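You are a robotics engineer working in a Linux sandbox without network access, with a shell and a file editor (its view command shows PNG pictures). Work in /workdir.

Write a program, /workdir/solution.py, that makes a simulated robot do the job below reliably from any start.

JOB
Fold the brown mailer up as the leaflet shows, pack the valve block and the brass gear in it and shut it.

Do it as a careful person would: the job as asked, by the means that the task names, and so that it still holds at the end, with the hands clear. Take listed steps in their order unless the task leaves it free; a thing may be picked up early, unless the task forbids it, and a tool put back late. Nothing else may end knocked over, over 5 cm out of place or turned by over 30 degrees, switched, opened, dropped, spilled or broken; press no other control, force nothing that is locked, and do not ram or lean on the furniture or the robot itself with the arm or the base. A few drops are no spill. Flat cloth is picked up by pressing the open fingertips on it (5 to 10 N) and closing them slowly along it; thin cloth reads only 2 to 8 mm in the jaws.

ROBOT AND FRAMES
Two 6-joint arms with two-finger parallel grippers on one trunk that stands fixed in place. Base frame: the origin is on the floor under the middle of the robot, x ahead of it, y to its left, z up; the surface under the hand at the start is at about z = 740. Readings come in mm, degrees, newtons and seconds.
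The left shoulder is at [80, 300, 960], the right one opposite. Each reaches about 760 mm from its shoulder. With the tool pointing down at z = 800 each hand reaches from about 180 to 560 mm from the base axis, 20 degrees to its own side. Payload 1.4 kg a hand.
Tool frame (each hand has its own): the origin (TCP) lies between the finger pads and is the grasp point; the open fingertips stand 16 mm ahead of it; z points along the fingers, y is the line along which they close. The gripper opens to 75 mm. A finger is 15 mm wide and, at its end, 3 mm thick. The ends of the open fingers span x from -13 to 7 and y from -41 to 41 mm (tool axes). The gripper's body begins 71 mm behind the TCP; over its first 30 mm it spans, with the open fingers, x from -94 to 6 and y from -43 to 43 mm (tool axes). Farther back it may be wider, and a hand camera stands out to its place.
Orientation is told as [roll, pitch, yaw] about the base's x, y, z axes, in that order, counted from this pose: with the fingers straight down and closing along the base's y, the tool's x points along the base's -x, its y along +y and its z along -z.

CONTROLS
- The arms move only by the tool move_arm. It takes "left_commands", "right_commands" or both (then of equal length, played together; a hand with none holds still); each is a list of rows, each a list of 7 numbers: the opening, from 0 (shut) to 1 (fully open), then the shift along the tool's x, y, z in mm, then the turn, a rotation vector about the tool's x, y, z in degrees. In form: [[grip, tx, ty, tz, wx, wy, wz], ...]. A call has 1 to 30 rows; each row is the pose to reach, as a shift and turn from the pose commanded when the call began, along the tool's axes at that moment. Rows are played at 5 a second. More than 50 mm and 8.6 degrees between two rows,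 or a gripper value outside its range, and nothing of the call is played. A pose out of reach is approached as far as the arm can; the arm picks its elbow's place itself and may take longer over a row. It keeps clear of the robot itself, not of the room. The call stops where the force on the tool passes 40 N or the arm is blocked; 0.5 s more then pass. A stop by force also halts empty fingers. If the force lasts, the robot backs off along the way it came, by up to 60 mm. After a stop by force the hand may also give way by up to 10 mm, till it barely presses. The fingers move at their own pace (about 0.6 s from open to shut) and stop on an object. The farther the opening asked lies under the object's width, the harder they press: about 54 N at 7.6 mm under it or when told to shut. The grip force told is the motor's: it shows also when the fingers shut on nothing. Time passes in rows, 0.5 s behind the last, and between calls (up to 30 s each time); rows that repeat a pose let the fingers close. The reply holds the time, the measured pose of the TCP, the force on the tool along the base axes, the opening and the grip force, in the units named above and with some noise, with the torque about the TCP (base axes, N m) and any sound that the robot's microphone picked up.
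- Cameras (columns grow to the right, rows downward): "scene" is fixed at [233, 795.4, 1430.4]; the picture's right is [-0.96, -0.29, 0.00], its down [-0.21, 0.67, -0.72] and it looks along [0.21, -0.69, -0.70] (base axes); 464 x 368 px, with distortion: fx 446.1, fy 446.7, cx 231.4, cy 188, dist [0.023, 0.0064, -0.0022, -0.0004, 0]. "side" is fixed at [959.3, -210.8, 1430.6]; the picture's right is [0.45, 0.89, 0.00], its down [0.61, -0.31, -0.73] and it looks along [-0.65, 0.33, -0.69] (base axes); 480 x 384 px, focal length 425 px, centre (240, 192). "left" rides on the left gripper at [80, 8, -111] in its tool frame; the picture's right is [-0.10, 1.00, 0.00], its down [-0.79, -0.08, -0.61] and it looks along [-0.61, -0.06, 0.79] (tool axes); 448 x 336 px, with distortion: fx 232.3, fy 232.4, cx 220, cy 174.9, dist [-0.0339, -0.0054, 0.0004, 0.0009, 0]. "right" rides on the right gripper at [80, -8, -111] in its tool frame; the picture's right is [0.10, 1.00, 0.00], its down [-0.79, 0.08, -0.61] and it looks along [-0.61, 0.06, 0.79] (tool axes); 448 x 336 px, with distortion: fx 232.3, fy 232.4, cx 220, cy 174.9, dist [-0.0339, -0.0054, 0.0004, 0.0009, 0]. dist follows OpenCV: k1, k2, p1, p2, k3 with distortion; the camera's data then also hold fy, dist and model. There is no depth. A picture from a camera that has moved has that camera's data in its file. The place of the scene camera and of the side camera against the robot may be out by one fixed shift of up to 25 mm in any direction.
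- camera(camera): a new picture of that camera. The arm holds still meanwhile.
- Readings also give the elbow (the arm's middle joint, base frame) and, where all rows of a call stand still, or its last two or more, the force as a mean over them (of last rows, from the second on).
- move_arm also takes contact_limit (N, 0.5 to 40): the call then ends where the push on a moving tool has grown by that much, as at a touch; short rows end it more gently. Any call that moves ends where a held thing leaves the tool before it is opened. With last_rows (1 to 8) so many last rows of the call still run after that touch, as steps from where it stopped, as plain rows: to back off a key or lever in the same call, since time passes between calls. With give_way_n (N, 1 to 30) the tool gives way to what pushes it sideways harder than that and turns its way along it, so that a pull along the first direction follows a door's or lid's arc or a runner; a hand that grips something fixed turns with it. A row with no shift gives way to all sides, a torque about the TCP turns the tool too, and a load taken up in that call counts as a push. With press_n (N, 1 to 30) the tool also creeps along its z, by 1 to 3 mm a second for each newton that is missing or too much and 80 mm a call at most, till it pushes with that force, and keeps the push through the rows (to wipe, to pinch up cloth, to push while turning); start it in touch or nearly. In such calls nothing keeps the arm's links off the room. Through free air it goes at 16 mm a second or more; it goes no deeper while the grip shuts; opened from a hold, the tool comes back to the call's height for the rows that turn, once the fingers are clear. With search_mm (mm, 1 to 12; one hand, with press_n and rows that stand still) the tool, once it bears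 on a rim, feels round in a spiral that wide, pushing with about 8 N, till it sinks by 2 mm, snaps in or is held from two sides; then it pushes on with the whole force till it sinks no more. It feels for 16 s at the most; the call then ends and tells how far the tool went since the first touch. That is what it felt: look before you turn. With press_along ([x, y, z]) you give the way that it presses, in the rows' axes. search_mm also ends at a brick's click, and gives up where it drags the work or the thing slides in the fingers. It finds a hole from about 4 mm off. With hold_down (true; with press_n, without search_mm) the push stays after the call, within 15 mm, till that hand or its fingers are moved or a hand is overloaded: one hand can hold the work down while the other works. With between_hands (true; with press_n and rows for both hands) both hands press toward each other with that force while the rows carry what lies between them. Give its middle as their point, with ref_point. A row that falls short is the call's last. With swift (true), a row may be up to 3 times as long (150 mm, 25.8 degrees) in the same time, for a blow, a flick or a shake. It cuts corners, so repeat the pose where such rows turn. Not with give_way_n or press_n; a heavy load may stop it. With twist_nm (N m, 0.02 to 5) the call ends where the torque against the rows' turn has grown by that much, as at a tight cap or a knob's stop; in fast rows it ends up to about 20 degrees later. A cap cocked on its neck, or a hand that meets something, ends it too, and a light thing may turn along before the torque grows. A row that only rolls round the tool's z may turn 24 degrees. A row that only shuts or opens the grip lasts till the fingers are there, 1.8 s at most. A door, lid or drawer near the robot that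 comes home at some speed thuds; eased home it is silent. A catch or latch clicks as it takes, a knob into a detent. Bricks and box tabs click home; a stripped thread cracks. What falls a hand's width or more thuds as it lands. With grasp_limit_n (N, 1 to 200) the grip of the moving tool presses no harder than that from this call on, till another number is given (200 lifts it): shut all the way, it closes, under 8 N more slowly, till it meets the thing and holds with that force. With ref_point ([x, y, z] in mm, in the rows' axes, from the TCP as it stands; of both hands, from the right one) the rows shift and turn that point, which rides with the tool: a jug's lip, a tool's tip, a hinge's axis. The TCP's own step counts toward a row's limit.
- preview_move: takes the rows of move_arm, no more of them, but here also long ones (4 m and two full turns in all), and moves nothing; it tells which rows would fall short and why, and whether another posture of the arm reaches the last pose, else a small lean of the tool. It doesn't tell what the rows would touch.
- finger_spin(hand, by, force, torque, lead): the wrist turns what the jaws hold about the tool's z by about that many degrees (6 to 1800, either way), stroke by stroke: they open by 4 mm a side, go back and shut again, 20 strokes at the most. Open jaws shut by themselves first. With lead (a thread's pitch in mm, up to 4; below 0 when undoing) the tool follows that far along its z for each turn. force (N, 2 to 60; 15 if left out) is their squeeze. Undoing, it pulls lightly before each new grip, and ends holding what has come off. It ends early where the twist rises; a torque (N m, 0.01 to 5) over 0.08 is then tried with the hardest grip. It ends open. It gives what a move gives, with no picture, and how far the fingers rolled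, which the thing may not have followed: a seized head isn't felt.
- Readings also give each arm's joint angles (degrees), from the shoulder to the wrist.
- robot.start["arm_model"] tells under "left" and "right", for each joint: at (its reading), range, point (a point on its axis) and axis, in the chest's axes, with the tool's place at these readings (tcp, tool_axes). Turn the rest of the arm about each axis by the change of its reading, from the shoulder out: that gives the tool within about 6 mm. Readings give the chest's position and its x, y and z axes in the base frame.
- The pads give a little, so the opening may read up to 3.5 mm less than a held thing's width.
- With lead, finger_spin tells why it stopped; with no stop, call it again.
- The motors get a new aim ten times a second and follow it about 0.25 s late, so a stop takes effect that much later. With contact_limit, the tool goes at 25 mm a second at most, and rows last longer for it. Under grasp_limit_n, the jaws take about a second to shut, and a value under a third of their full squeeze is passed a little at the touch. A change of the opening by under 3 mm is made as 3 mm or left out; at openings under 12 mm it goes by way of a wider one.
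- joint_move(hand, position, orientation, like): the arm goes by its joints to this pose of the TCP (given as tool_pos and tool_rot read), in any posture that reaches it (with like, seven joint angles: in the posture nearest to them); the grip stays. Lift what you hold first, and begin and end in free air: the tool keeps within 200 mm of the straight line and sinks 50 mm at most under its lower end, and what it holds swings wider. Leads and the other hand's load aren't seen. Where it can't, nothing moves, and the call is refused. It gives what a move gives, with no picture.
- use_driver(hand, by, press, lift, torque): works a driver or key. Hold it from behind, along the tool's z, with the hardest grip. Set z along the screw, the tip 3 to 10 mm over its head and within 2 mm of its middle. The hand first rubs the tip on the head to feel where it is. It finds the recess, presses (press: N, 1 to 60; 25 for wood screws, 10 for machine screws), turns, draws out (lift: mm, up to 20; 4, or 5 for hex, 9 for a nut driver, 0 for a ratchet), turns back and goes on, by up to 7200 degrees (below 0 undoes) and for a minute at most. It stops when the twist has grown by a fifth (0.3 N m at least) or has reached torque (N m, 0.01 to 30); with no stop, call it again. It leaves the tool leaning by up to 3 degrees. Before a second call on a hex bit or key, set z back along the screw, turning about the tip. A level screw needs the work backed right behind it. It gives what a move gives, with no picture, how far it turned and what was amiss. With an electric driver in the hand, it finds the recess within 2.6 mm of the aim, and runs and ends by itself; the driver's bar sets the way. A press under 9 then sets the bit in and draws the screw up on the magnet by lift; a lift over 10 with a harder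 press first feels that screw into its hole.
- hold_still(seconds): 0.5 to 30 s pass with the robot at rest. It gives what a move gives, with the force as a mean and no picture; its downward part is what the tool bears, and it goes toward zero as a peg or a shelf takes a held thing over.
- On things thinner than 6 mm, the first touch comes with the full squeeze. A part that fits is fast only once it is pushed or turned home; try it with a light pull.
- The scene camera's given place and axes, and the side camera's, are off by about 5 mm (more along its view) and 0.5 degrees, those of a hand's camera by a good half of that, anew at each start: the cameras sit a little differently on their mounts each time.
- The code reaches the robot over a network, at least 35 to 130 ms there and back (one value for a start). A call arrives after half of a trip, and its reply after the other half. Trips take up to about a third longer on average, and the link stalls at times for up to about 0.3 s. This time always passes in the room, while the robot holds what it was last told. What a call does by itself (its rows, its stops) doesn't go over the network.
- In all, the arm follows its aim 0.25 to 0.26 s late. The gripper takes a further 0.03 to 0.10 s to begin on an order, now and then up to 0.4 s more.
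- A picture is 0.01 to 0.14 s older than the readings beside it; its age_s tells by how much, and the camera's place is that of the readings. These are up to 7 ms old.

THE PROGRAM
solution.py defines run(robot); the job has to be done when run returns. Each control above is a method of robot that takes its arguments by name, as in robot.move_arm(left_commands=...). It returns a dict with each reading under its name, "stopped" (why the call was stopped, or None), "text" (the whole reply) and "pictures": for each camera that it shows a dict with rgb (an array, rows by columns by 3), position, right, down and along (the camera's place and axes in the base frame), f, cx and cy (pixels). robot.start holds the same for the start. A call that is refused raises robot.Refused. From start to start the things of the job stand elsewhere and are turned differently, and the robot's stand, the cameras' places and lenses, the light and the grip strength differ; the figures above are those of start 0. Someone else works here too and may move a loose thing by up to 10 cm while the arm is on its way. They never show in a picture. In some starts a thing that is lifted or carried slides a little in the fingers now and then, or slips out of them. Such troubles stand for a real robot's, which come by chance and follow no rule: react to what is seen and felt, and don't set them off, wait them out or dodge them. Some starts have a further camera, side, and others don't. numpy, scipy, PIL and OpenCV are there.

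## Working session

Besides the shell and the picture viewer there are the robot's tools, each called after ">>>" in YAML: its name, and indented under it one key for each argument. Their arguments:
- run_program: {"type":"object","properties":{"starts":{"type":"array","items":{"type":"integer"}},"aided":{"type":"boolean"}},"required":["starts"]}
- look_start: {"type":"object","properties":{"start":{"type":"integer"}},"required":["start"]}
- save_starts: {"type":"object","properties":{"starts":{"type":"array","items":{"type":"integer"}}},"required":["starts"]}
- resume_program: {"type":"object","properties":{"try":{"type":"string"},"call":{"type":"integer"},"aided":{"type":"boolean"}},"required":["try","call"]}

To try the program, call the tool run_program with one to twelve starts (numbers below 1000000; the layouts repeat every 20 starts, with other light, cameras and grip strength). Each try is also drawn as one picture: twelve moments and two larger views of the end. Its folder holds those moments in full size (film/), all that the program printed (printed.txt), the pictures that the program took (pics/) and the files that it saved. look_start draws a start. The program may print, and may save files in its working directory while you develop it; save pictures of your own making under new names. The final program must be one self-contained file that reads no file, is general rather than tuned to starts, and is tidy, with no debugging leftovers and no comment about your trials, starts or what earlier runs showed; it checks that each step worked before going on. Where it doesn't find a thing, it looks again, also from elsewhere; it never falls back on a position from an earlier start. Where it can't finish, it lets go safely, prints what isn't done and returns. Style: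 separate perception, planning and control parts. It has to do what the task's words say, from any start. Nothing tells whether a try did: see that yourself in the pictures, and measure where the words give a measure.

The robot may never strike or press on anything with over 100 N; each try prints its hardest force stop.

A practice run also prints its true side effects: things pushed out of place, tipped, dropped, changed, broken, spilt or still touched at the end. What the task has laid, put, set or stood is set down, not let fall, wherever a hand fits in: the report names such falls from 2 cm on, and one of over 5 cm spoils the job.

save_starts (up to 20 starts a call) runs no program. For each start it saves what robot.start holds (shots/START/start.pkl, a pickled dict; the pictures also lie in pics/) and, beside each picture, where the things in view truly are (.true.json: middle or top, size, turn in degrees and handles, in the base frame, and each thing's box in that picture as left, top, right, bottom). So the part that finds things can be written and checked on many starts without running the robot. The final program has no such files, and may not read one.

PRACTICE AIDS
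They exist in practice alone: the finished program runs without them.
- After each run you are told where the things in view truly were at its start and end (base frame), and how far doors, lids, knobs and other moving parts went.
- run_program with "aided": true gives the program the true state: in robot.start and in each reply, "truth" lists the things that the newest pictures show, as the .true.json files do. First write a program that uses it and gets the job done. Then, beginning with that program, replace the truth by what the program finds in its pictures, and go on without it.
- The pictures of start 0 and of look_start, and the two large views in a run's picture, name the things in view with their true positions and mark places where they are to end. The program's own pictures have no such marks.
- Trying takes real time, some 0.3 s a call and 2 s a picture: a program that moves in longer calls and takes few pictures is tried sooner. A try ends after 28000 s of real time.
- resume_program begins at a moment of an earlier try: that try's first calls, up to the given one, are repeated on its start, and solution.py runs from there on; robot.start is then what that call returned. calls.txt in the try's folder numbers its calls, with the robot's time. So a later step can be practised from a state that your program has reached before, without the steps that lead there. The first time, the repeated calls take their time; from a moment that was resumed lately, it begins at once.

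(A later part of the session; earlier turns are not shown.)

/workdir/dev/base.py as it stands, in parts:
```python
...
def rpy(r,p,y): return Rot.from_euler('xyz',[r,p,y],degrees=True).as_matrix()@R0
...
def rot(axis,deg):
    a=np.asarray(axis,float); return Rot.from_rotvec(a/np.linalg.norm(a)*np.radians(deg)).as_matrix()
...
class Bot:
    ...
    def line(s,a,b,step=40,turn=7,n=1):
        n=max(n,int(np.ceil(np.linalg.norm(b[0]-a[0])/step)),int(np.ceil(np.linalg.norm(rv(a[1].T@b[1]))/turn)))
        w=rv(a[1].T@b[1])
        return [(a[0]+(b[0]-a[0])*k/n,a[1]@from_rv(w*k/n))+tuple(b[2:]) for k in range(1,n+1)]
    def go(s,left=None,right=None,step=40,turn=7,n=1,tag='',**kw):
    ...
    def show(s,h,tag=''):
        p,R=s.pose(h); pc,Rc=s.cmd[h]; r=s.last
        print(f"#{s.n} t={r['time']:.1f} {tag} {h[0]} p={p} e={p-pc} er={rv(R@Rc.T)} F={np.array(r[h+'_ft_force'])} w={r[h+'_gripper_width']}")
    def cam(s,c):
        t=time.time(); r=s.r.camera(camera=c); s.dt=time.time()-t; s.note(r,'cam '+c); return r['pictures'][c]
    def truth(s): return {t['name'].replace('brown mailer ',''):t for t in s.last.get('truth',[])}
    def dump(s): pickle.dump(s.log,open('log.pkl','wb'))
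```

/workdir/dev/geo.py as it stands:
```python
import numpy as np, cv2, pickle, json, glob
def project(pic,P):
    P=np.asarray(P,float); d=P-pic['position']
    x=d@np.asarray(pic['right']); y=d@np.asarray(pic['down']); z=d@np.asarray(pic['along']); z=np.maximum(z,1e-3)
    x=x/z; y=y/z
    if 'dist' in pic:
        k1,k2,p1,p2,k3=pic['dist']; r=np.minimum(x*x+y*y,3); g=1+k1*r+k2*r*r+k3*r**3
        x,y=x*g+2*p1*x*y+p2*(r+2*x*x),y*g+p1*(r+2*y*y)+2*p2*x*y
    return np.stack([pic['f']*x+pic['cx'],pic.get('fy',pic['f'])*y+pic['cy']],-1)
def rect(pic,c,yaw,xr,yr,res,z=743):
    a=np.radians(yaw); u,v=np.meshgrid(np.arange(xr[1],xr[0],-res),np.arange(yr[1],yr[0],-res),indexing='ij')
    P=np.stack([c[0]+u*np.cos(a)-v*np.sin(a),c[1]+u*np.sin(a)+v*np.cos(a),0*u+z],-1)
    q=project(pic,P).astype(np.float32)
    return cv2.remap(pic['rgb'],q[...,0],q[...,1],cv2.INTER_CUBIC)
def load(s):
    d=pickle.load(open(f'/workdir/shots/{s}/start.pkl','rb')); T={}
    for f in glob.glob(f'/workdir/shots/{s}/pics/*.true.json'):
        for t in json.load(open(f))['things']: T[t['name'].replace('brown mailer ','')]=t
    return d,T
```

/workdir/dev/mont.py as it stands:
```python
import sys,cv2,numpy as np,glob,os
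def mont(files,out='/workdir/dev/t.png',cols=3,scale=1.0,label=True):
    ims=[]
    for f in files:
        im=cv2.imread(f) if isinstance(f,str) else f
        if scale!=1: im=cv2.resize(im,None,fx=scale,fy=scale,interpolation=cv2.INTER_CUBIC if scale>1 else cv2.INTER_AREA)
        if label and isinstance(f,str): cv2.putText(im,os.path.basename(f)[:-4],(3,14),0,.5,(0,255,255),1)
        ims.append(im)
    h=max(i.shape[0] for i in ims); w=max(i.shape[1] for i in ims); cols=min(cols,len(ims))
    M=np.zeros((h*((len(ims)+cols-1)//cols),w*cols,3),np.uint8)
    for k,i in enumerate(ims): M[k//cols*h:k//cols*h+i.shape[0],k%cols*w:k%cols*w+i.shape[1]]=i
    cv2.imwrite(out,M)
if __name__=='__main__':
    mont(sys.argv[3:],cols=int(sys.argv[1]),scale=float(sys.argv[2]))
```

View /workdir/dev/t.png

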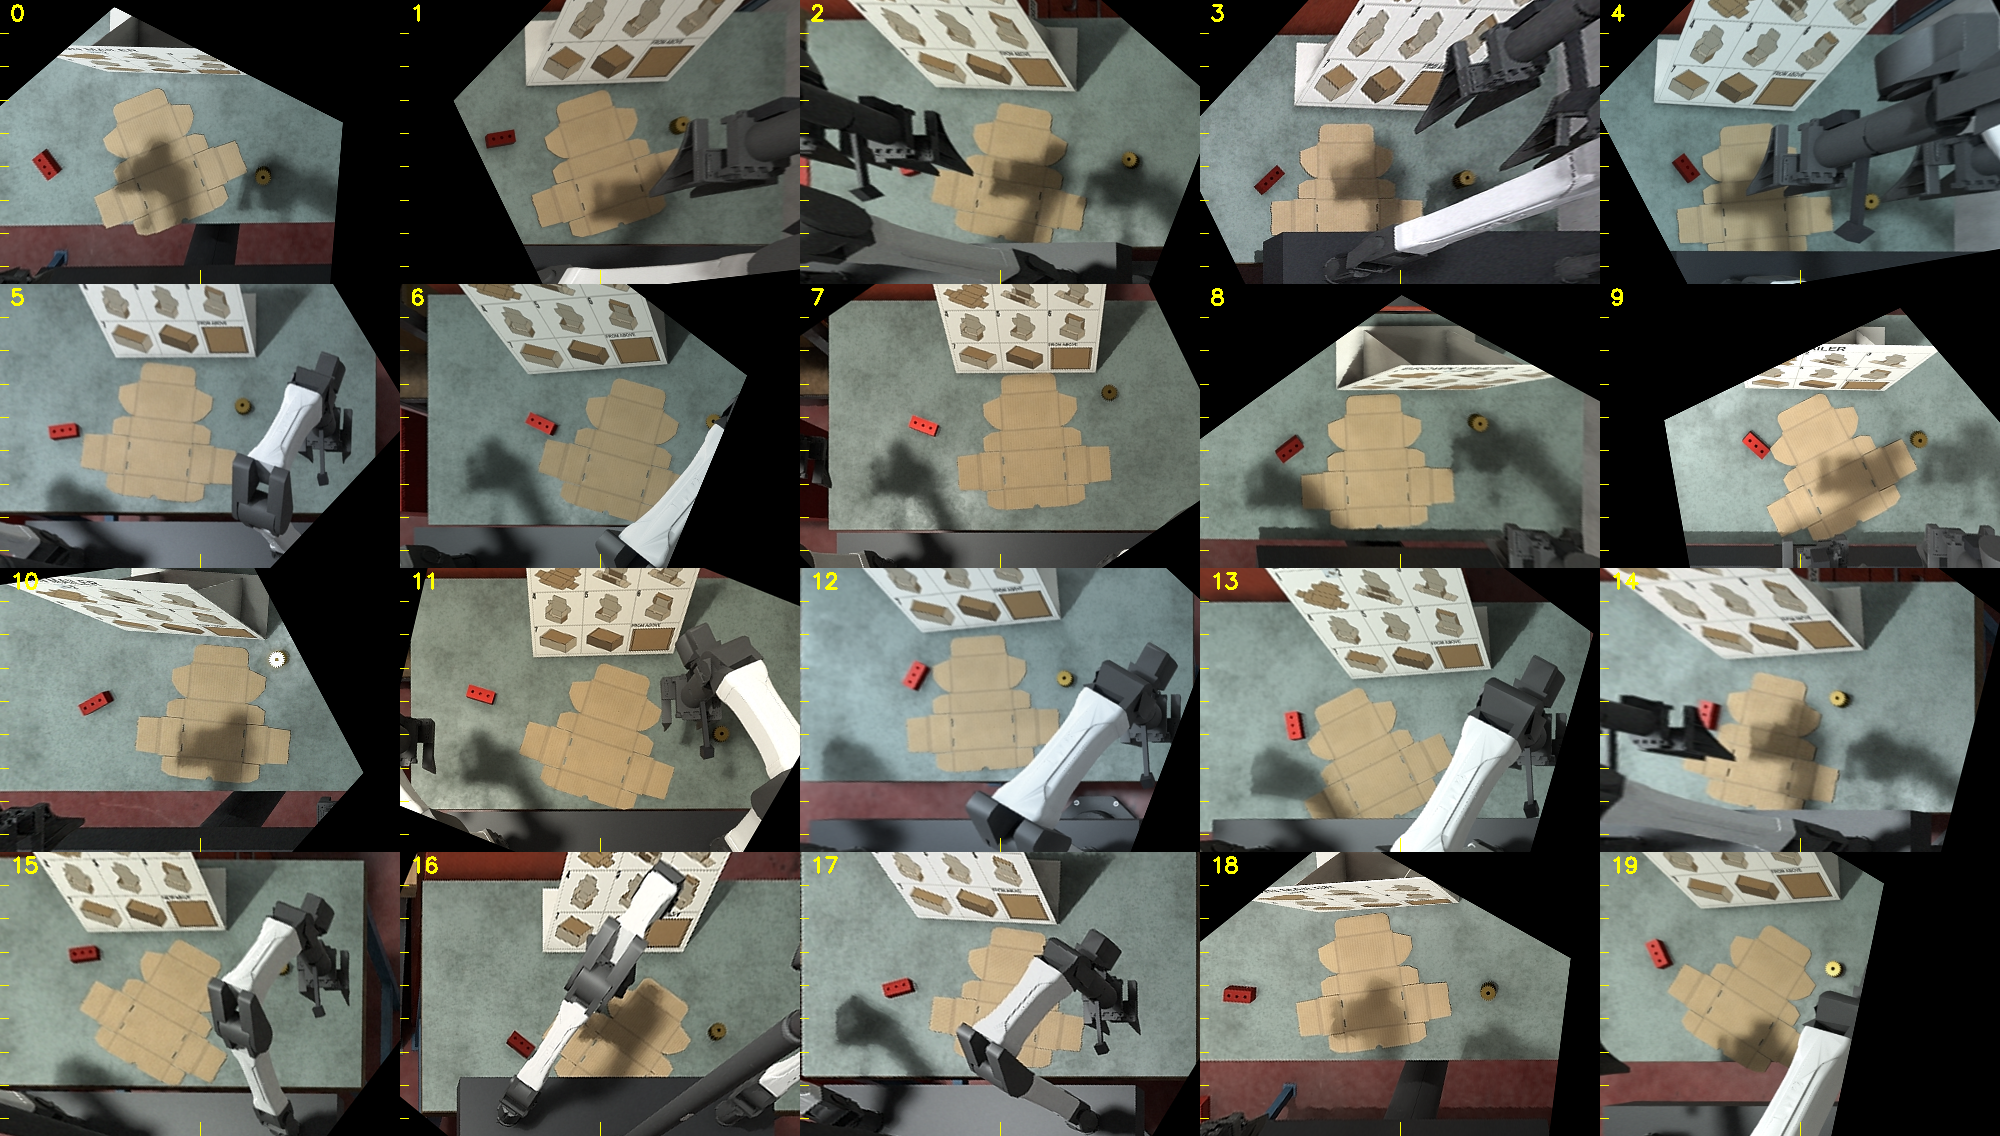

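```bash
cd /workdir; python3 - <<'E'
import sys; sys.path.insert(0,'dev')
from geo import *; from mont import mont
res=.5
def chroma(im):
    f=im.astype(np.float32)+8
    return np.log(f[...,0]/f[...,1])*2+np.log(f[...,0]/f[...,2])
views=[(7,'side'),(7,'scene'),(8,'scene'),(11,'side'),(11,'scene'),(12,'side'),(13,'scene'),(17,'scene'),(6,'scene'),(1,'scene'),(0,'side'),(18,'side'),(10,'side'),(19,'side'),(5,'scene'),(9,'scene')]
ref=None;acc=[];Ws=[]
for s,c in views:
    d,T=load(s); m=T['brown mailer']
    im=rect(d['pictures'][c],m['centre'],m['yaw']+90,(-150,320),(-260,260),res,742)
    g=cv2.GaussianBlur(np.clip(chroma(im),-.2,.6),(0,0),3)
    if ref is None: ref=g
    W=np.eye(3,dtype=np.float32)
    try:
        for sg in (20,6,1):
            cc,W=cv2.findTransformECC(cv2.GaussianBlur(ref,(0,0),sg),cv2.GaussianBlur(g,(0,0),sg),W,cv2.MOTION_HOMOGRAPHY,(3,40,1e-5),None,1)
    except Exception as e: print(s,'fail'); continue
    print(s,c,round(cc,3))
    if cc>.9:
        acc.append(cv2.warpPerspective(im,W,im.shape[1::-1],flags=cv2.INTER_CUBIC|cv2.WARP_INVERSE_MAP).astype(np.float32)); Ws.append(W/W[2,2])
M=np.median([a/a[500:700,400:600].mean((0,1))*[190,160,120] for a in acc],0)
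Wm=np.mean(Ws,0); M=cv2.warpPerspective(M,Wm,M.shape[1::-1],flags=cv2.INTER_CUBIC)
M=np.clip(M,0,255).astype(np.uint8)[...,::-1].copy()
cv2.imwrite('dev/blank.png',M)
for u in range(-140,320,20):
    y=int((320-u)/res); cv2.line(M,(0,y),(12,y),(0,0,255)); cv2.putText(M,str(u),(14,y+4),0,.4,(0,0,255))
for v in range(-240,260,20):
    x=int((260-v)/res); cv2.line(M,(x,0),(x,12),(0,0,255)); cv2.putText(M,str(v),(x-12,24),0,.35,(0,0,255))
cv2.imwrite('dev/t.png',M)
g=chroma(cv2.imread('dev/blank.png')[...,::-1]); th=(np.median(g[500:700,400:600])+np.median(g[50:200,50:200]))/2
cs,_=cv2.findContours((g>th).astype(np.uint8),cv2.RETR_CCOMP,cv2.CHAIN_APPROX_NONE)
for c in cs:
    if cv2.contourArea(c)>30:
        a=cv2.approxPolyDP(c,2.0,True)[:,0]; print([(float(320-y*res),float(260-x*res)) for x,y in a])
E
```

```text
7 side 1.0
7 scene 0.958
8 scene 0.939
11 side 0.855
11 scene 0.728
12 side 0.855
13 scene 0.852
17 scene 0.911
6 scene 0.861
1 scene 0.87
0 side 0.785
18 side 0.948
10 side 0.931
19 side 0.774
5 scene 0.911
9 scene 0.881
[(-143.5, -247.0), (-143.5, -234.0), (-142.5, -233.0), (-140.5, -235.0), (-141.5, -239.0), (-139.5, -239.0), (-144.5, -181.5)]
[(-134.5, 238.5), (-137.0, 237.0), (-136.0, 233.5), (-133.5, 236.0)]
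[(-135.0, 231.5), (-141.5, 226.5), (-140.5, 221.0), (-142.0, 166.5), (-140.0, 170.0), (-141.0, 175.5), (-138.5, 179.5), (-138.5, 202.5), (-136.0, 206.5), (-138.0, 212.5), (-134.5, 216.5), (-136.0, 223.5), (-133.0, 226.5)]
[(-133.5, 248.5), (-135.5, 247.5), (-135.0, 244.0), (-132.5, 245.0)]
[(-131.5, 258.0), (-134.0, 257.5), (-135.0, 252.5), (-130.5, 255.5)]
[(76.0, 260.0), (30.5, 260.0), (30.5, 258.5), (75.0, 258.0)]
[(228.0, -252.5), (210.0, -252.0), (213.5, -243.0), (213.0, -234.0), (209.5, -228.5), (204.0, -229.5), (207.0, -225.5), (207.0, -222.0), (205.0, -221.5), (200.5, -224.0), (204.0, -226.0), (200.0, -230.0), (195.5, -231.5), (184.5, -239.5), (180.0, -245.5), (182.5, -251.0), (179.5, -252.5), (181.0, -253.0), (182.0, -256.5), (224.0, -257.0)]
[(284.5, -240.0), (285.0, -217.5), (283.0, -212.0), (282.0, -231.5)]
[(282.5, -181.5), (281.0, -187.0), (282.0, -189.0), (285.5, -183.5), (283.0, -184.5)]
[(285.0, -89.0), (282.5, -126.0)]
[(283.0, 65.5), (277.0, 73.5), (264.5, 81.0), (230.5, 81.5), (220.0, 87.5), (206.0, 119.5), (203.0, 132.5), (200.5, 136.5), (199.5, 135.5), (198.5, 137.0), (199.0, 140.0), (165.5, 140.5), (140.0, 124.0), (132.5, 117.0), (117.5, 95.5), (117.5, 98.5), (116.0, 99.5), (115.5, 98.0), (114.0, 99.5), (112.5, 123.0), (102.0, 144.0), (80.0, 147.0), (59.5, 146.0), (57.5, 154.5), (57.0, 150.5), (55.5, 151.0), (55.0, 154.5), (56.5, 156.5), (53.5, 159.0), (54.0, 164.5), (50.5, 171.5), (51.5, 175.5), (49.5, 193.0), (51.0, 194.5), (49.5, 196.0), (50.0, 207.5), (47.5, 227.0), (42.5, 226.5), (39.0, 229.5), (36.5, 229.0), (35.5, 231.0), (33.0, 231.0), (33.5, 229.0), (30.0, 230.0), (32.0, 231.5), (28.5, 231.0), (27.5, 229.0), (24.0, 229.0), (25.5, 231.5), (21.5, 232.0), (23.5, 229.5), (21.0, 230.0), (16.0, 227.5), (-16.5, 227.5), (-28.0, 229.5), (-28.5, 232.5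), (-36.0, 233.5), (-37.0, 232.5), (-32.0, 231.0), (-33.5, 230.0), (-51.0, 227.5), (-51.5, 222.0), (-53.0, 220.5), (-54.0, 221.5), (-54.0, 220.0), (-52.5, 220.0), (-52.5, 206.0), (-53.5, 201.0), (-55.0, 206.0), (-55.0, 195.5), (-53.5, 195.5), (-53.5, 192.0), (-54.5, 191.0), (-55.0, 193.5), (-56.0, 187.5), (-54.0, 187.5), (-56.0, 182.5), (-56.0, 166.5), (-57.0, 162.5), (-60.5, 159.5), (-59.0, 158.5), (-61.5, 146.0), (-77.5, 148.0), (-105.0, 147.0), (-104.5, 144.5), (-118.5, 122.5), (-119.5, 105.0), (-121.0, 102.0), (-120.0, 100.5), (-123.0, 88.0), (-122.5, 74.0), (-124.5, 72.0), (-124.5, 58.0), (-123.0, 56.5), (-125.5, 48.0), (-126.0, 36.5), (-124.5, 7.5), (-123.0, 15.5), (-113.5, 6.0), (-114.5, 1.5), (-117.0, 4.0), (-114.5, -2.5), (-117.5, -5.5), (-115.5, -6.0), (-121.0, -10.0), (-124.0, -17.5), (-123.0, -25.5), (-124.5, -33.0), (-122.5, -38.0), (-124.0, -40.5), (-123.0, -44.5), (-124.5, -46.5), (-123.5, -51.5), (-125.0, -51.5), (-123.0, -57.0), (-125.0, -58.0), (-125.0, -63.0), (-122.5, -64.5), (-125.0, -76.5), (-123.5, -80.0), (-125.5, -83.5), (-123.5, -84.5), (-125.0, -87.5), (-123.0, -87.5), (-121.5, -98.0), (-121.5, -109.5), (-123.0, -109.5), (-121.0, -116.5), (-122.5, -119.5), (-121.0, -118.0), (-120.5, -121.5), (-114.0, -131.5), (-113.5, -136.0), (-105.0, -146.0), (-96.5, -146.0), (-97.5, -148.0), (-94.5, -147.5), (-96.0, -145.5), (-83.0, -145.5), (-79.5, -147.0), (-69.0, -146.0), (-67.5, -147.0), (-68.5, -148.0), (-66.5, -146.5), (-62.5, -150.0), (-61.0, -160.0), (-62.0, -161.0), (-58.5, -162.5), (-59.0, -175.5), (-57.0, -177.0), (-59.0, -180.5), (-56.5, -201.5), (-57.0, -220.0), (-55.0, -226.5), (-44.5, -230.0), (-49.0, -231.5), (-38.5, -230.5), (-38.0, -232.0), (-33.0, -230.0), (-32.0, -231.5), (-33.0, -230.0), (-31.0, -229.0), (3.0, -229.5), (8.0, -228.0), (16.5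, -231.0), (25.5, -229.5), (26.0, -231.0), (24.0, -231.0), (27.5, -232.5), (30.0, -231.5), (30.0, -230.0), (34.0, -230.5), (37.0, -228.0), (36.0, -230.5), (46.0, -227.0), (46.5, -221.5), (48.0, -222.0), (48.0, -224.5), (48.5, -218.5), (46.5, -219.0), (49.5, -195.0), (48.0, -192.5), (48.5, -185.0), (50.0, -186.5), (48.5, -184.0), (49.0, -179.5), (50.0, -180.0), (49.5, -166.0), (53.5, -158.0), (55.0, -158.0), (54.0, -155.0), (55.5, -148.5), (57.0, -149.5), (59.5, -145.5), (62.0, -148.0), (65.0, -147.0), (67.0, -149.0), (67.5, -147.5), (94.5, -147.5), (99.0, -145.0), (112.0, -121.0), (112.0, -112.5), (114.0, -108.5), (113.0, -102.5), (115.5, -95.5), (115.5, -101.5), (117.0, -100.5), (126.5, -115.5), (142.0, -130.0), (158.5, -140.5), (164.0, -140.5), (171.5, -143.0), (194.0, -143.0), (197.5, -142.0), (199.5, -138.0), (199.0, -141.0), (201.5, -140.5), (210.0, -114.5), (216.0, -102.5), (218.0, -93.0), (221.0, -90.0), (232.5, -83.0), (245.0, -84.5), (259.0, -84.5), (263.5, -83.5), (263.5, -82.0), (266.5, -83.0), (280.5, -72.5), (282.5, -74.0), (283.5, -72.0), (281.5, -72.0), (284.0, -64.0), (283.5, -50.5), (285.0, -47.5), (285.0, -41.0), (283.5, -39.0), (285.0, -39.5), (284.5, -30.0), (287.0, -3.5), (286.5, -10.5), (285.5, -11.5), (284.0, -9.5), (284.5, 11.0), (283.0, 9.5), (282.0, 17.0), (282.5, 24.0), (284.0, 25.5), (282.0, 28.0), (282.5, 45.0), (284.5, 53.0)]
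[(-124.0, 37.5), (-123.5, 31.0), (-125.5, 35.0)]
[(-123.0, 50.5), (-123.5, 42.0), (-124.5, 47.5)]
[(158.0, -137.0), (155.0, -138.0), (153.5, -136.0), (156.5, -135.0)]
[(290.5, -171.5), (290.5, -175.0), (287.0, -177.5), (288.0, -181.5), (286.5, -182.5), (289.5, -183.0), (286.5, -184.5), (288.0, -188.5), (285.5, -190.0), (285.5, -193.0), (283.5, -194.5), (288.5, -198.5), (290.5, -194.0), (288.5, -189.5), (291.5, -188.5), (289.0, -187.0), (289.5, -184.5), (291.0, -185.0), (290.5, -182.5), (292.5, -182.0), (292.5, -176.0), (290.5, -174.0)]
[(295.0, -210.0), (293.5, -210.0), (293.5, -232.5)]
[(299.0, -87.5), (298.0, -101.5), (299.5, -99.5)]
[(294.5, -80.5), (293.0, -91.0), (291.5, -92.5), (289.5, -87.5), (293.5, -100.5), (292.0, -102.0), (291.0, -101.0), (293.0, -103.0), (291.5, -106.0), (288.5, -102.5), (289.0, -107.5), (287.5, -119.0), (288.5, -121.5), (291.0, -120.5), (291.5, -122.0), (289.0, -124.5), (288.5, -130.5), (290.5, -135.0), (289.5, -144.5), (287.0, -147.0), (289.0, -155.0), (287.0, -157.0), (288.0, -159.0), (285.5, -164.5), (291.0, -164.5), (292.5, -169.5), (294.5, -165.5), (296.0, -166.5), (294.5, -168.0), (295.5, -177.0), (294.0, -178.0), (295.5, -185.5), (294.5, -191.5), (290.5, -191.5), (292.0, -194.0), (289.5, -201.0), (286.0, -203.0), (285.5, -206.0), (282.5, -206.5), (287.5, -207.5), (288.5, -210.0), (292.5, -209.0), (292.5, -201.5), (294.0, -198.0), (293.0, -195.5), (294.5, -192.0), (296.0, -193.0), (297.0, -189.5), (295.5, -187.5), (297.0, -185.0), (297.0, -177.5), (298.5, -176.5), (298.0, -169.0), (299.5, -167.5), (298.0, -163.5), (300.0, -155.0), (297.5, -153.5), (296.5, -149.5), (298.0, -145.5), (300.5, -146.5), (300.0, -148.5), (301.0, -146.0), (301.0, -138.5), (299.0, -137.0), (299.5, -133.5), (301.0, -135.5), (300.5, -118.5), (297.5, -106.5), (298.5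, -102.5), (297.0, -103.0), (295.5, -99.5), (295.5, -90.0), (297.0, -87.5), (295.5, -89.0), (295.0, -87.0), (297.5, -85.0), (298.0, -82.0), (297.0, -81.0), (296.0, -83.0)]
[(295.5, -114.5), (293.0, -109.5), (294.5, -103.0), (296.0, -105.5)]
[(308.0, -149.5), (306.0, -155.5), (308.0, -157.0), (306.5, -159.0), (308.5, -159.0)]
[(302.5, -58.0), (305.5, -43.0), (307.0, -44.0), (308.0, -42.5), (309.0, -27.0), (306.5, -15.0), (308.0, -11.5), (306.0, 16.0), (304.5, 13.5), (304.5, 16.5), (305.0, 11.5), (302.0, 7.0), (300.5, 26.5), (300.5, 4.0), (297.5, -4.0), (298.0, -29.5), (300.5, -33.0), (300.0, -50.0), (301.0, -49.5), (301.0, -52.0), (302.0, -44.5), (304.0, -46.0)]
[(306.5, -30.5), (305.5, -43.0), (303.0, -39.0), (304.5, -32.5)]
[(309.5, 175.5), (307.5, 170.0), (308.0, 151.0), (310.5, 167.5)]
[(313.0, -257.0), (310.5, -251.0), (307.5, -251.0), (310.0, -257.0)]
[(303.5, -227.5), (310.5, -223.0), (310.5, -213.0), (313.0, -213.0), (312.5, -196.5), (316.0, -194.5), (316.0, -193.0), (313.5, -193.0), (314.0, -191.0), (316.0, -191.0), (316.0, -187.0), (313.5, -186.5), (314.5, -125.0), (313.0, -101.5), (312.0, -179.5), (310.5, -181.0), (310.5, -175.5), (308.5, -172.0), (307.0, -175.5), (307.0, -171.0), (306.0, -172.0), (306.0, -181.5), (303.5, -193.0), (305.5, -194.5), (304.0, -207.0), (305.0, -209.0), (303.5, -210.5), (305.5, -211.5), (302.5, -211.5)]
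[(310.5, -201.5), (307.5, -198.0), (308.0, -195.0), (310.5, -196.0)]
[(314.0, -193.5), (313.5, -195.5), (311.0, -194.5), (311.5, -192.0)]
[(311.5, -186.0), (314.0, -187.0), (313.0, -191.5), (311.0, -190.0)]
[(317.5, 249.0), (317.5, 254.0), (312.0, 256.0), (312.0, 260.0), (293.5, 260.0), (293.0, 258.0), (305.0, 258.0), (305.5, 255.0), (312.0, 255.5), (312.5, 250.5), (316.0, 250.5)]
[(317.5, 247.5), (317.0, 151.5), (315.5, 152.5), (317.0, 150.0), (317.0, 143.5), (316.0, 141.0), (315.5, 146.0), (314.0, 146.5), (315.5, 149.0), (314.0, 151.5), (315.0, 157.0), (312.0, 170.0), (313.5, 143.0), (315.5, 142.0), (316.0, 138.0), (312.5, 122.0), (309.5, 126.0), (312.5, 135.0), (312.5, 140.5), (308.5, 131.0), (308.5, 125.5), (305.5, 120.5), (305.5, 115.0), (302.5, 114.5), (303.0, 119.5), (301.5, 115.0), (306.0, 109.5), (311.5, 111.0), (311.0, 109.5), (309.0, 109.5), (310.5, 106.5), (309.0, 105.5), (309.0, 92.0), (310.5, 101.0), (312.0, 101.5), (313.5, 99.5), (311.5, 98.0), (310.0, 90.0), (312.5, 81.5), (310.0, 81.5), (312.0, 78.5), (310.0, 78.5), (309.5, 72.5), (311.5, 71.0), (309.5, 69.0), (309.5, 65.0), (314.0, 66.5), (315.0, 64.0), (315.0, 67.0), (316.5, 68.0), (316.0, 9.0), (311.0, -47.0), (313.0, -53.0), (312.0, -67.0), (313.5, -67.0), (311.0, -72.0), (312.5, -69.5), (312.5, -74.5), (313.5, -72.0), (314.5, -73.0), (314.0, -76.0), (313.0, -75.5), (313.0, -85.0), (315.0, -80.5), (314.0, -17.0), (315.5, -12.0), (319.5, 57.0), (317.0, 109.5), (319.5, 244.0)]
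[(312.0, 110.0), (314.0, 109.0), (313.0, 105.5), (311.0, 106.0)]
```

View /workdir/dev/t.png

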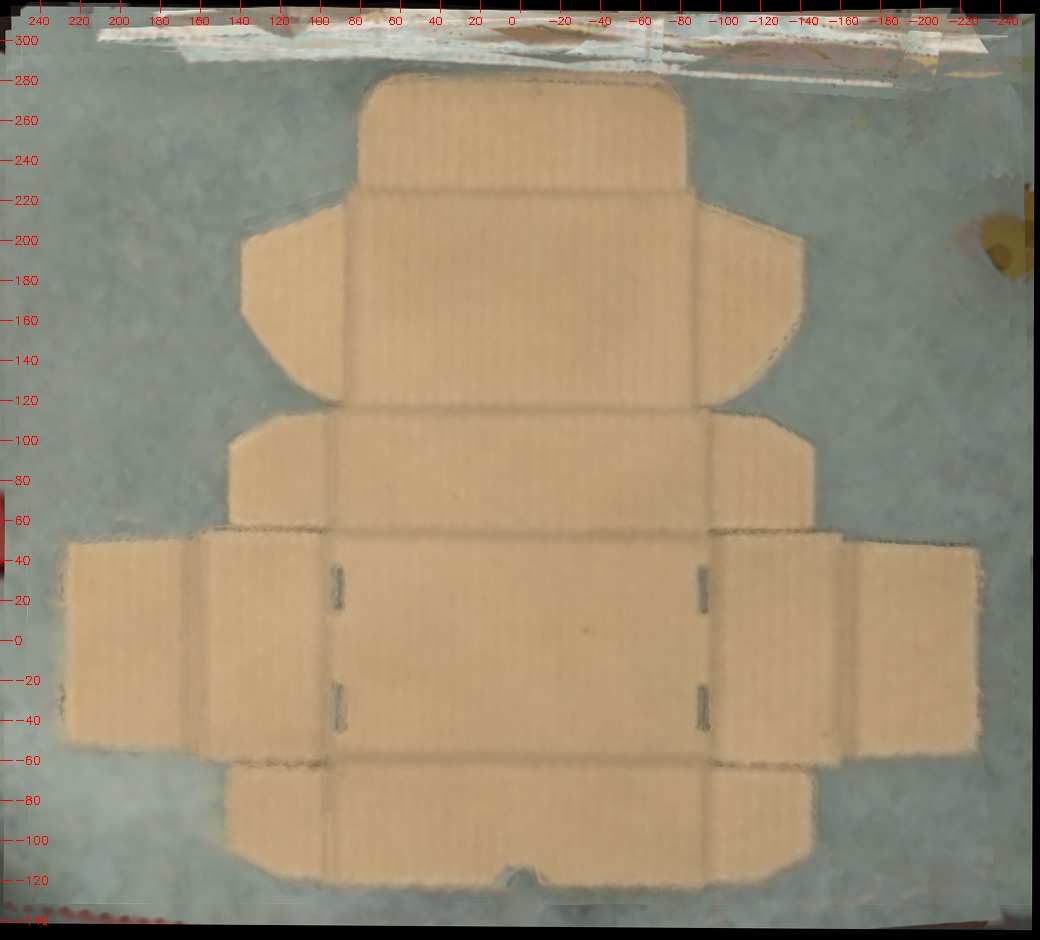

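```bash
cd /workdir; cat >> dev/base.py <<'E'
class Box:
    def __init__(s,b):
        m=b.truth()['brown mailer']; s.c=np.array([m['centre'][0],m['centre'][1],740.]); s.yaw=m['yaw']+90; s.R=rot([0,0,1],s.yaw)
    def P(s,u,v,z): return s.c+s.R@np.array([u,v,z],float)
    def L(s,p): return s.R.T@(p-s.c)
    def tip(s,p,R,grip=None,off=(-3,0,16)):
        R=s.R@R; return (s.P(*p)-R@np.array(off,float),R)+(() if grip is None else (grip,))
AB={'front wall':'F','back wall':'B','left front ear':'lfe','right front ear':'rfe','left back ear':'lbe','right back ear':'rbe','left outer wall':'lo','right outer wall':'ro','left wall top':'lt','right wall top':'rt','left inner wall':'li','right inner wall':'ri','lid':'L','left lid wing':'lw','right lid wing':'rw','tuck flap':'T'}
def state(b):
    T=b.truth(); m=T.get('brown mailer')
    return (f"{m['centre']} {m['yaw']+90} tilt {m['tilt']} " if m else '')+' '.join(f"{a}={T[n]['now']:.0f}" for n,a in AB.items() if n in T and abs(T[n]['now'])>=.5)
E
cat > dev/e2.py <<'E'
def run(robot):
    b=Bot(robot); B=Box(b)
    Rr=rpy(30,0,0)
    b.go(left=B.tip((0,280,120),rpy(0,0,0),0),right=B.tip((0,20,60),Rr,0))
    b.cam('scene'); b.cam('side')
    for z in (30,20,14,8,4,0,-4,-8,-12,-16):
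        b.go(right=B.tip((0,20,z),Rr),n=2); b.show('right',z)
    Rl=rpy(-45,0,0); off=(-3,39,16)
    b.go(left=B.tip((0,250,60),Rl,1,off))
    for z in (30,20,14,8,4,0,-4,-8):
        b.go(left=B.tip((0,250,z),Rl,1,off),n=2); b.show('left',z)
    b.cam('left');b.cam('scene'); b.cam('side')
    b.dump()
E
cat dev/base.py dev/e2.py > solution.py
```

```text
(no output)
```

>>> run_program:
  starts: [17]
  aided: true

```text
start 17: the program ran to its end; ended at 24 s after 25 calls; force stops 0; side effects: mailer is still touched; picture: runs/004_start17/film.png
truly, at the start (base frame, mm): brown mailer middle [379.0, 4.0, 741.0], turned -98.0 degrees; valve block middle [484.0, 325.0, 748.0], turned -75.0 degrees; brown mailer inside top [383.0, 3.0, 743.0], turned -98.0 degrees; brass gear middle [558.0, -288.0, 748.0], turned 89.0 degrees; brown mailer right inner wall middle [351.0, -194.0, 741.0], turned to 0.0 degrees (shut 90.0, open 0.0); brown mailer left inner wall middle [406.0, 201.0, 741.0], turned to 0.0 degrees (shut 90.0, open 0.0); brown mailer right wall top middle [356.0, -160.0, 741.0], turned to 0.0 degrees (shut 90.0, open 0.0); brown mailer left wall top middle [402.0, 167.0, 741.0], turned to 0.0 degrees (shut 90.0, open 0.0); brown mailer right outer wall middle [360.0, -125.0, 741.0], turned to -0.0 degrees (shut 90.0, open 0.0); brown mailer right front ear middle [276.0, -103.0, 741.0], turned to -0.0 degrees (shut 90.0, open 0.0); brown mailer left front ear middle [310.0, 135.0, 741.0], turned to -0.0 degrees (shut 90.0, open 0.0)
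truly, at the end (base frame, mm): brown mailer middle [380.0, 16.0, 741.0], turned -98.0 degrees; valve block middle [484.0, 325.0, 748.0], turned -75.0 degrees; brown mailer inside top [384.0, 15.0, 743.0], turned -98.0 degrees; brass gear middle [558.0, -288.0, 748.0], turned 89.0 degrees; brown mailer left inner wall middle [407.0, 213.0, 742.0], turned to -0.0 degrees (shut 90.0, open 0.0); brown mailer left wall top middle [403.0, 179.0, 742.0], turned to -0.0 degrees (shut 90.0, open 0.0); brown mailer front wall middle [293.0, 28.0, 742.0], turned to 0.0 degrees (shut 90.0, open 0.0); brown mailer back wall middle [467.0, 4.0, 742.0], turned to 0.0 degrees (shut 90.0, open 0.0); brown mailer left outer wall middle [398.0, 145.0, 742.0], turned to 0.0 degrees (shut 90.0, open 0.0); brown mailer left front ear middle [311.0, 147.0, 742.0], turned to 0.0 degrees (shut 90.0, open 0.0); brown mailer right outer wall middle [362.0, -113.0, 742.0], turned to 0.0 degrees (shut 90.0, open 0.0); brown mailer left back ear middle [482.0, 123.0, 742.0], turned to 0.0 degrees (shut 90.0, open 0.0); brown mailer right front ear middle [278.0, -91.0, 742.0], turned to 0.0 degrees (shut 90.0, open 0.0); brown mailer right back ear middle [449.0, -115.0, 742.0], turned to 0.0 degrees (shut 90.0, open 0.0); brown mailer right wall top middle [357.0, -147.0, 742.0], turned to -0.0 degrees (shut 90.0, open 0.0); brown mailer lid middle [553.0, -8.0, 742.0], turned to -0.0 degrees (shut 90.0, open 0.0)
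truly, parts that move: brown mailer right inner wall turns from 90 (shut) to 0 (open) degrees: 0 at the start, 0 to 0 on the way, 0 at the end; brown mailer left inner wall turns from 90 (shut) to 0 (open) degrees: 0 at the start, 0 to 0 on the way, -0 at the end; brown mailer right wall top turns from 90 (shut) to 0 (open) degrees: 0 at the start, 0 to 0 on the way, -0 at the end; brown mailer left wall top turns from 90 (shut) to 0 (open) degrees: 0 at the start, 0 to 0 on the way, -0 at the end; brown mailer right outer wall turns from 90 (shut) to 0 (open) degrees: -0 at the start, -0 to -0 on the way, 0 at the end; brown mailer right front ear turns from 90 (shut) to 0 (open) degrees: -0 at the start, -0 to -0 on the way, 0 at the end; brown mailer left front ear turns from 90 (shut) to 0 (open) degrees: -0 at the start, -0 to -0 on the way, 0 at the end; brown mailer front wall turns from 90 (shut) to 0 (open) degrees: 0 at the start, 0 to 0 on the way, 0 at the end
#4 t=4.5 30 r p=[375.9  14.6 783.4] e=[-1.8 -1.7 -0.5] er=[-0.9  0.2  0.1] F=[ 0.  -0.1  1.4] w=0.0
#5 t=5.5 20 r p=[377.4  14.7 774.1] e=[-0.3 -1.6  0.2] er=[-0.7 -0.1  0.1] F=[-0.7  0.4  1.6] w=0.0
#6 t=6.5 14 r p=[377.7  14.6 769.1] e=[ 0.  -1.7  1.2] er=[-0.6 -0.1 -0. ] F=[-1.  -0.6  2.3] w=0.0
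#7 t=7.4 8 r p=[377.5  14.8 762.2] e=[-0.2 -1.5  0.3] er=[-0.7 -0.   0.1] F=[-2.4 -0.7  1.5] w=0.0
#8 t=8.4 4 r p=[377.1  15.2 758.9] e=[-0.6 -1.1  1. ] er=[-0.5 -0.   0.1] F=[-0.9 -1.2  3.5] w=0.0
#9 t=9.4 0 r p=[376.1  16.7 758.1] e=[-1.6  0.4  4.2] er=[0.5 0.3 0.3] F=[ 0.7 -2.3  6. ] w=0.0
#10 t=10.4 -4 r p=[376.6  18.4 757.4] e=[-1.1  2.1  7.5] er=[1.3 0.6 0.3] F=[-3.  -5.5 10.6] w=0.0
#11 t=11.5 -8 r p=[377.   20.5 756.4] e=[-0.7  4.2 10.5] er=[2.  0.9 0.4] F=[-1.5 -6.3 13.2] w=0.0
#12 t=12.5 -12 r p=[377.3  23.2 755.5] e=[-0.4  6.9 13.6] er=[3.2 1.1 0.5] F=[ 0.2 -6.9 18.2] w=0.0
#13 t=13.4 -16 r p=[378.   25.7 754.9] e=[ 0.3  9.4 17. ] er=[4.1 1.3 0.5] F=[-1.4 -9.1 19.9] w=0.0
#15 t=16.4 30 l p=[405.3 237.3 811. ] e=[-3.3  1.4  2.1] er=[0.7 0.7 0.1] F=[-1.2 -0.8  1.5] w=75.1
#16 t=17.4 20 l p=[407.2 237.  799.9] e=[-1.4  1.1  1. ] er=[ 0.7  0.3 -0. ] F=[ 0.  -0.6  1.4] w=75.1
#17 t=18.6 14 l p=[407.  237.3 793.5] e=[-1.6  1.4  0.6] er=[0.7 0.4 0.1] F=[-2.9 -2.   2.5] w=75.1
#18 t=19.6 8 l p=[408.  236.9 787.7] e=[-0.6  1.   0.8] er=[ 0.7  0.2 -0. ] F=[-0.7  0.8  1.3] w=75.1
#19 t=20.6 4 l p=[407.7 237.  783.9] e=[-0.9  1.1  1. ] er=[ 0.7  0.3 -0. ] F=[-4.9 -1.3  1.8] w=75.1
#20 t=21.5 0 l p=[408.1 237.  781. ] e=[-0.5  1.1  2.1] er=[ 0.7  0.3 -0. ] F=[-2.1 -0.6  2.1] w=75.1
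#21 t=22.5 -4 l p=[407.7 236.3 779.4] e=[-0.9  0.4  4.5] er=[0.2 0.5 0.2] F=[-2.   1.3  5.5] w=74.8
#22 t=23.5 -8 l p=[407.9 236.1 778.6] e=[-0.7  0.2  7.7] er=[-0.1  0.6  0.4] F=[-1.3  4.1 12. ] w=74.5
```

```bash
cd /workdir; cat > dev/e3.py <<'E'
def run(robot):
    b=Bot(robot); B=Box(b)
    Rr=rpy(0,0,0)
    Rl=rpy(-45,0,0); off=(-3,37.5,16)
    b.go(left=B.tip((0,250,80),Rl,1,off),right=B.tip((0,0,60),Rr,0))
    b.go(right=B.tip((0,0,15),Rr),left=B.tip((0,245,15),Rl,1,off),step=15)
    b.go(right=B.tip((0,0,-4),Rr),left=B.tip((0,245,-2),Rl,1,off),step=5)
    b.cam('scene'); b.show('right'); print(state(b)); B=Box(b)
    for v in (235,230,226,222):
        b.go(left=B.tip((0,v,-2),Rl,1,off),n=2); b.show('left',v); print(state(b))
    b.cam('left');b.cam('side')
    for a in (4,8,12,20,30,45):
        b.go(left=B.tip((0,168+53*np.cos(np.radians(a)),-2+53*np.sin(np.radians(a))),Rl,1,off),n=2); b.show('left',a); print(state(b))
    b.cam('left');b.cam('scene'); b.cam('side'); print(state(b))
    b.dump()
E
cat dev/base.py dev/e3.py > solution.py
```

```text
(no output)
```

>>> run_program:
  starts: [17]
  aided: true

```text
start 17: the program ran to its end; ended at 17 s after 19 calls; force stops 0; side effects: mailer is still touched; picture: runs/005_start17/film.png
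truly, at the start (base frame, mm): brown mailer middle [379.0, 4.0, 741.0], turned -98.0 degrees; valve block middle [484.0, 325.0, 748.0], turned -75.0 degrees; brown mailer inside top [383.0, 3.0, 743.0], turned -98.0 degrees; brass gear middle [558.0, -288.0, 748.0], turned 89.0 degrees; brown mailer right inner wall middle [351.0, -194.0, 741.0], turned to 0.0 degrees (shut 90.0, open 0.0); brown mailer left inner wall middle [406.0, 201.0, 741.0], turned to 0.0 degrees (shut 90.0, open 0.0); brown mailer right wall top middle [356.0, -160.0, 741.0], turned to 0.0 degrees (shut 90.0, open 0.0); brown mailer left wall top middle [402.0, 167.0, 741.0], turned to 0.0 degrees (shut 90.0, open 0.0); brown mailer right outer wall middle [360.0, -125.0, 741.0], turned to -0.0 degrees (shut 90.0, open 0.0); brown mailer right front ear middle [276.0, -103.0, 741.0], turned to -0.0 degrees (shut 90.0, open 0.0); brown mailer left front ear middle [310.0, 135.0, 741.0], turned to -0.0 degrees (shut 90.0, open 0.0)
truly, at the end (base frame, mm): brown mailer middle [379.0, 3.0, 741.0], turned -98.0 degrees; valve block middle [484.0, 325.0, 748.0], turned -75.0 degrees; brown mailer inside top [383.0, 3.0, 743.0], turned -98.0 degrees; brass gear middle [558.0, -288.0, 748.0], turned 89.0 degrees; brown mailer left inner wall middle [407.0, 200.0, 743.0], turned to 0.8 degrees (shut 90.0, open 0.0); brown mailer left wall top middle [402.0, 166.0, 742.0], turned to 0.7 degrees (shut 90.0, open 0.0); brown mailer front wall middle [292.0, 15.0, 742.0], turned to 0.0 degrees (shut 90.0, open 0.0); brown mailer left outer wall middle [397.0, 132.0, 742.0], turned to 0.3 degrees (shut 90.0, open 0.0); brown mailer back wall middle [466.0, -9.0, 742.0], turned to 0.0 degrees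 (shut 90.0, open 0.0); brown mailer right outer wall middle [360.0, -126.0, 742.0], turned to 0.0 degrees (shut 90.0, open 0.0); brown mailer left front ear middle [310.0, 134.0, 742.0], turned to 0.0 degrees (shut 90.0, open 0.0); brown mailer left back ear middle [481.0, 110.0, 742.0], turned to 0.0 degrees (shut 90.0, open 0.0); brown mailer right front ear middle [276.0, -103.0, 742.0], turned to 0.0 degrees (shut 90.0, open 0.0); brown mailer right back ear middle [448.0, -128.0, 742.0], turned to 0.0 degrees (shut 90.0, open 0.0); brown mailer right wall top middle [356.0, -160.0, 742.0], turned to -0.0 degrees (shut 90.0, open 0.0); brown mailer lid middle [551.0, -21.0, 742.0], turned to -0.0 degrees (shut 90.0, open 0.0)
truly, parts that move: brown mailer right inner wall turns from 90 (shut) to 0 (open) degrees: 0 at the start, 0 to 0 on the way, 0 at the end; brown mailer left inner wall turns from 90 (shut) to 0 (open) degrees: 0 at the start, 0 to 3.5 on the way, 0.8 at the end; brown mailer right wall top turns from 90 (shut) to 0 (open) degrees: 0 at the start, 0 to 0 on the way, -0 at the end; brown mailer left wall top turns from 90 (shut) to 0 (open) degrees: 0 at the start, 0 to 3.6 on the way, 0.7 at the end; brown mailer right outer wall turns from 90 (shut) to 0 (open) degrees: -0 at the start, -0 to -0 on the way, 0 at the end; brown mailer right front ear turns from 90 (shut) to 0 (open) degrees: -0 at the start, -0 to -0 on the way, 0 at the end; brown mailer left front ear turns from 90 (shut) to 0 (open) degrees: -0 at the start, -0 to -0 on the way, 0 at the end; brown mailer front wall turns from 90 (shut) to 0 (open) degrees: 0 at the start, 0 to 0 on the way, 0 at the end
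#4 t=6.2  r p=[374.7   4.3 759.2] e=[-1.3 -0.1  7.2] er=[-0.   0.7  0.4] F=[ 1.3 -0.8 10.1] w=0.0
[379.0, 4.0, 741.0] -8.0 tilt 0 
#5 t=7.2 235 l p=[406.5 230.8 778.4] e=[-0.1  8.7  2.6] er=[ 1.5 -0.  -0. ] F=[ 4.7 10.3 12.8] w=74.8
[379.0, 4.0, 741.0] -8.0 tilt 0 
#6 t=8.2 230 l p=[405.9 229.1 778. ] e=[-0.  12.   2.2] er=[ 2.8 -0.3 -0.2] F=[ 4.7 13.4 14.7] w=74.8
[379.0, 4.0, 741.0] -8.0 tilt 0 
#7 t=9.2 226 l p=[405.9 227.8 777.5] e=[ 0.5 14.6  1.7] er=[ 3.7 -0.2 -0.3] F=[ 5.6 15.1 15.5] w=75.1
[379.0, 4.0, 741.0] -8.0 tilt 0 
#8 t=10.3 222 l p=[405.6 227.  776.9] e=[ 0.8 17.8  1.1] er=[ 4.4 -0.1 -0.3] F=[ 5.1 16.7 17.4] w=75.1
[379.0, 4.0, 741.0] -8.0 tilt 0 
#11 t=11.5 4 l p=[405.6 224.4 777.8] e=[ 0.9 16.3 -1.7] er=[ 4.5 -0.6 -0.6] F=[ 4.3 14.4 14.9] w=75.1
[379.0, 4.0, 741.0] -8.0 tilt 0 
#12 t=12.5 8 l p=[404.6 211.7 782.1] e=[ 0.   4.  -1.1] er=[ 1.2 -0.3 -0.5] F=[2.  1.3 1. ] w=75.1
[379.0, 4.0, 741.0] -8.0 tilt 0 
#13 t=13.4 12 l p=[404.5 211.6 783. ] e=[-0.   4.5 -3.8] er=[ 1.1 -0.5 -0.5] F=[ 4.1  3.1 -1.4] w=75.1
[379.0, 4.0, 741.0] -8.0 tilt 0 
#14 t=14.4 20 l p=[404.5 210.9 788.4] e=[ 0.3  5.9 -5.6] er=[ 1.5 -0.6 -0.6] F=[ 3.   4.1 -2.2] w=75.1
[379.0, 4.0, 741.0] -8.0 tilt 0 lo=1 lt=1 li=1
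#15 t=15.4 30 l p=[404.  209.1 795.5] e=[ 0.3  7.9 -6.8] er=[ 2.2 -0.8 -0.8] F=[ 3.8  5.5 -2.2] w=75.1
[379.0, 4.0, 741.0] -8.0 tilt 0 lo=2 lt=4 li=4
#16 t=16.4 45 l p=[403.4 195.5 809.2] e=[ 0.9  2.7 -4.1] er=[ 0.7 -0.5 -0.5] F=[ 3.8  1.4 -1.7] w=75.1
[379.0, 3.0, 741.0] -8.0 tilt 0 lt=1 li=1
[379.0, 3.0, 741.0] -8.0 tilt 0 lt=1 li=1
```

```bash
cd /workdir; ls runs/005_start17/pics | grep png | tr '\n' ' '; python3 dev/mont.py 2 1.6 $(ls runs/005_start17/pics/*.png | tail -5 | grep -v scene)
```

```text
000_left.png 000_right.png 000_scene.png 000_side.png 005_scene.png 010_left.png 011_side.png 019_left.png 021_scene.png 022_side.png 
```

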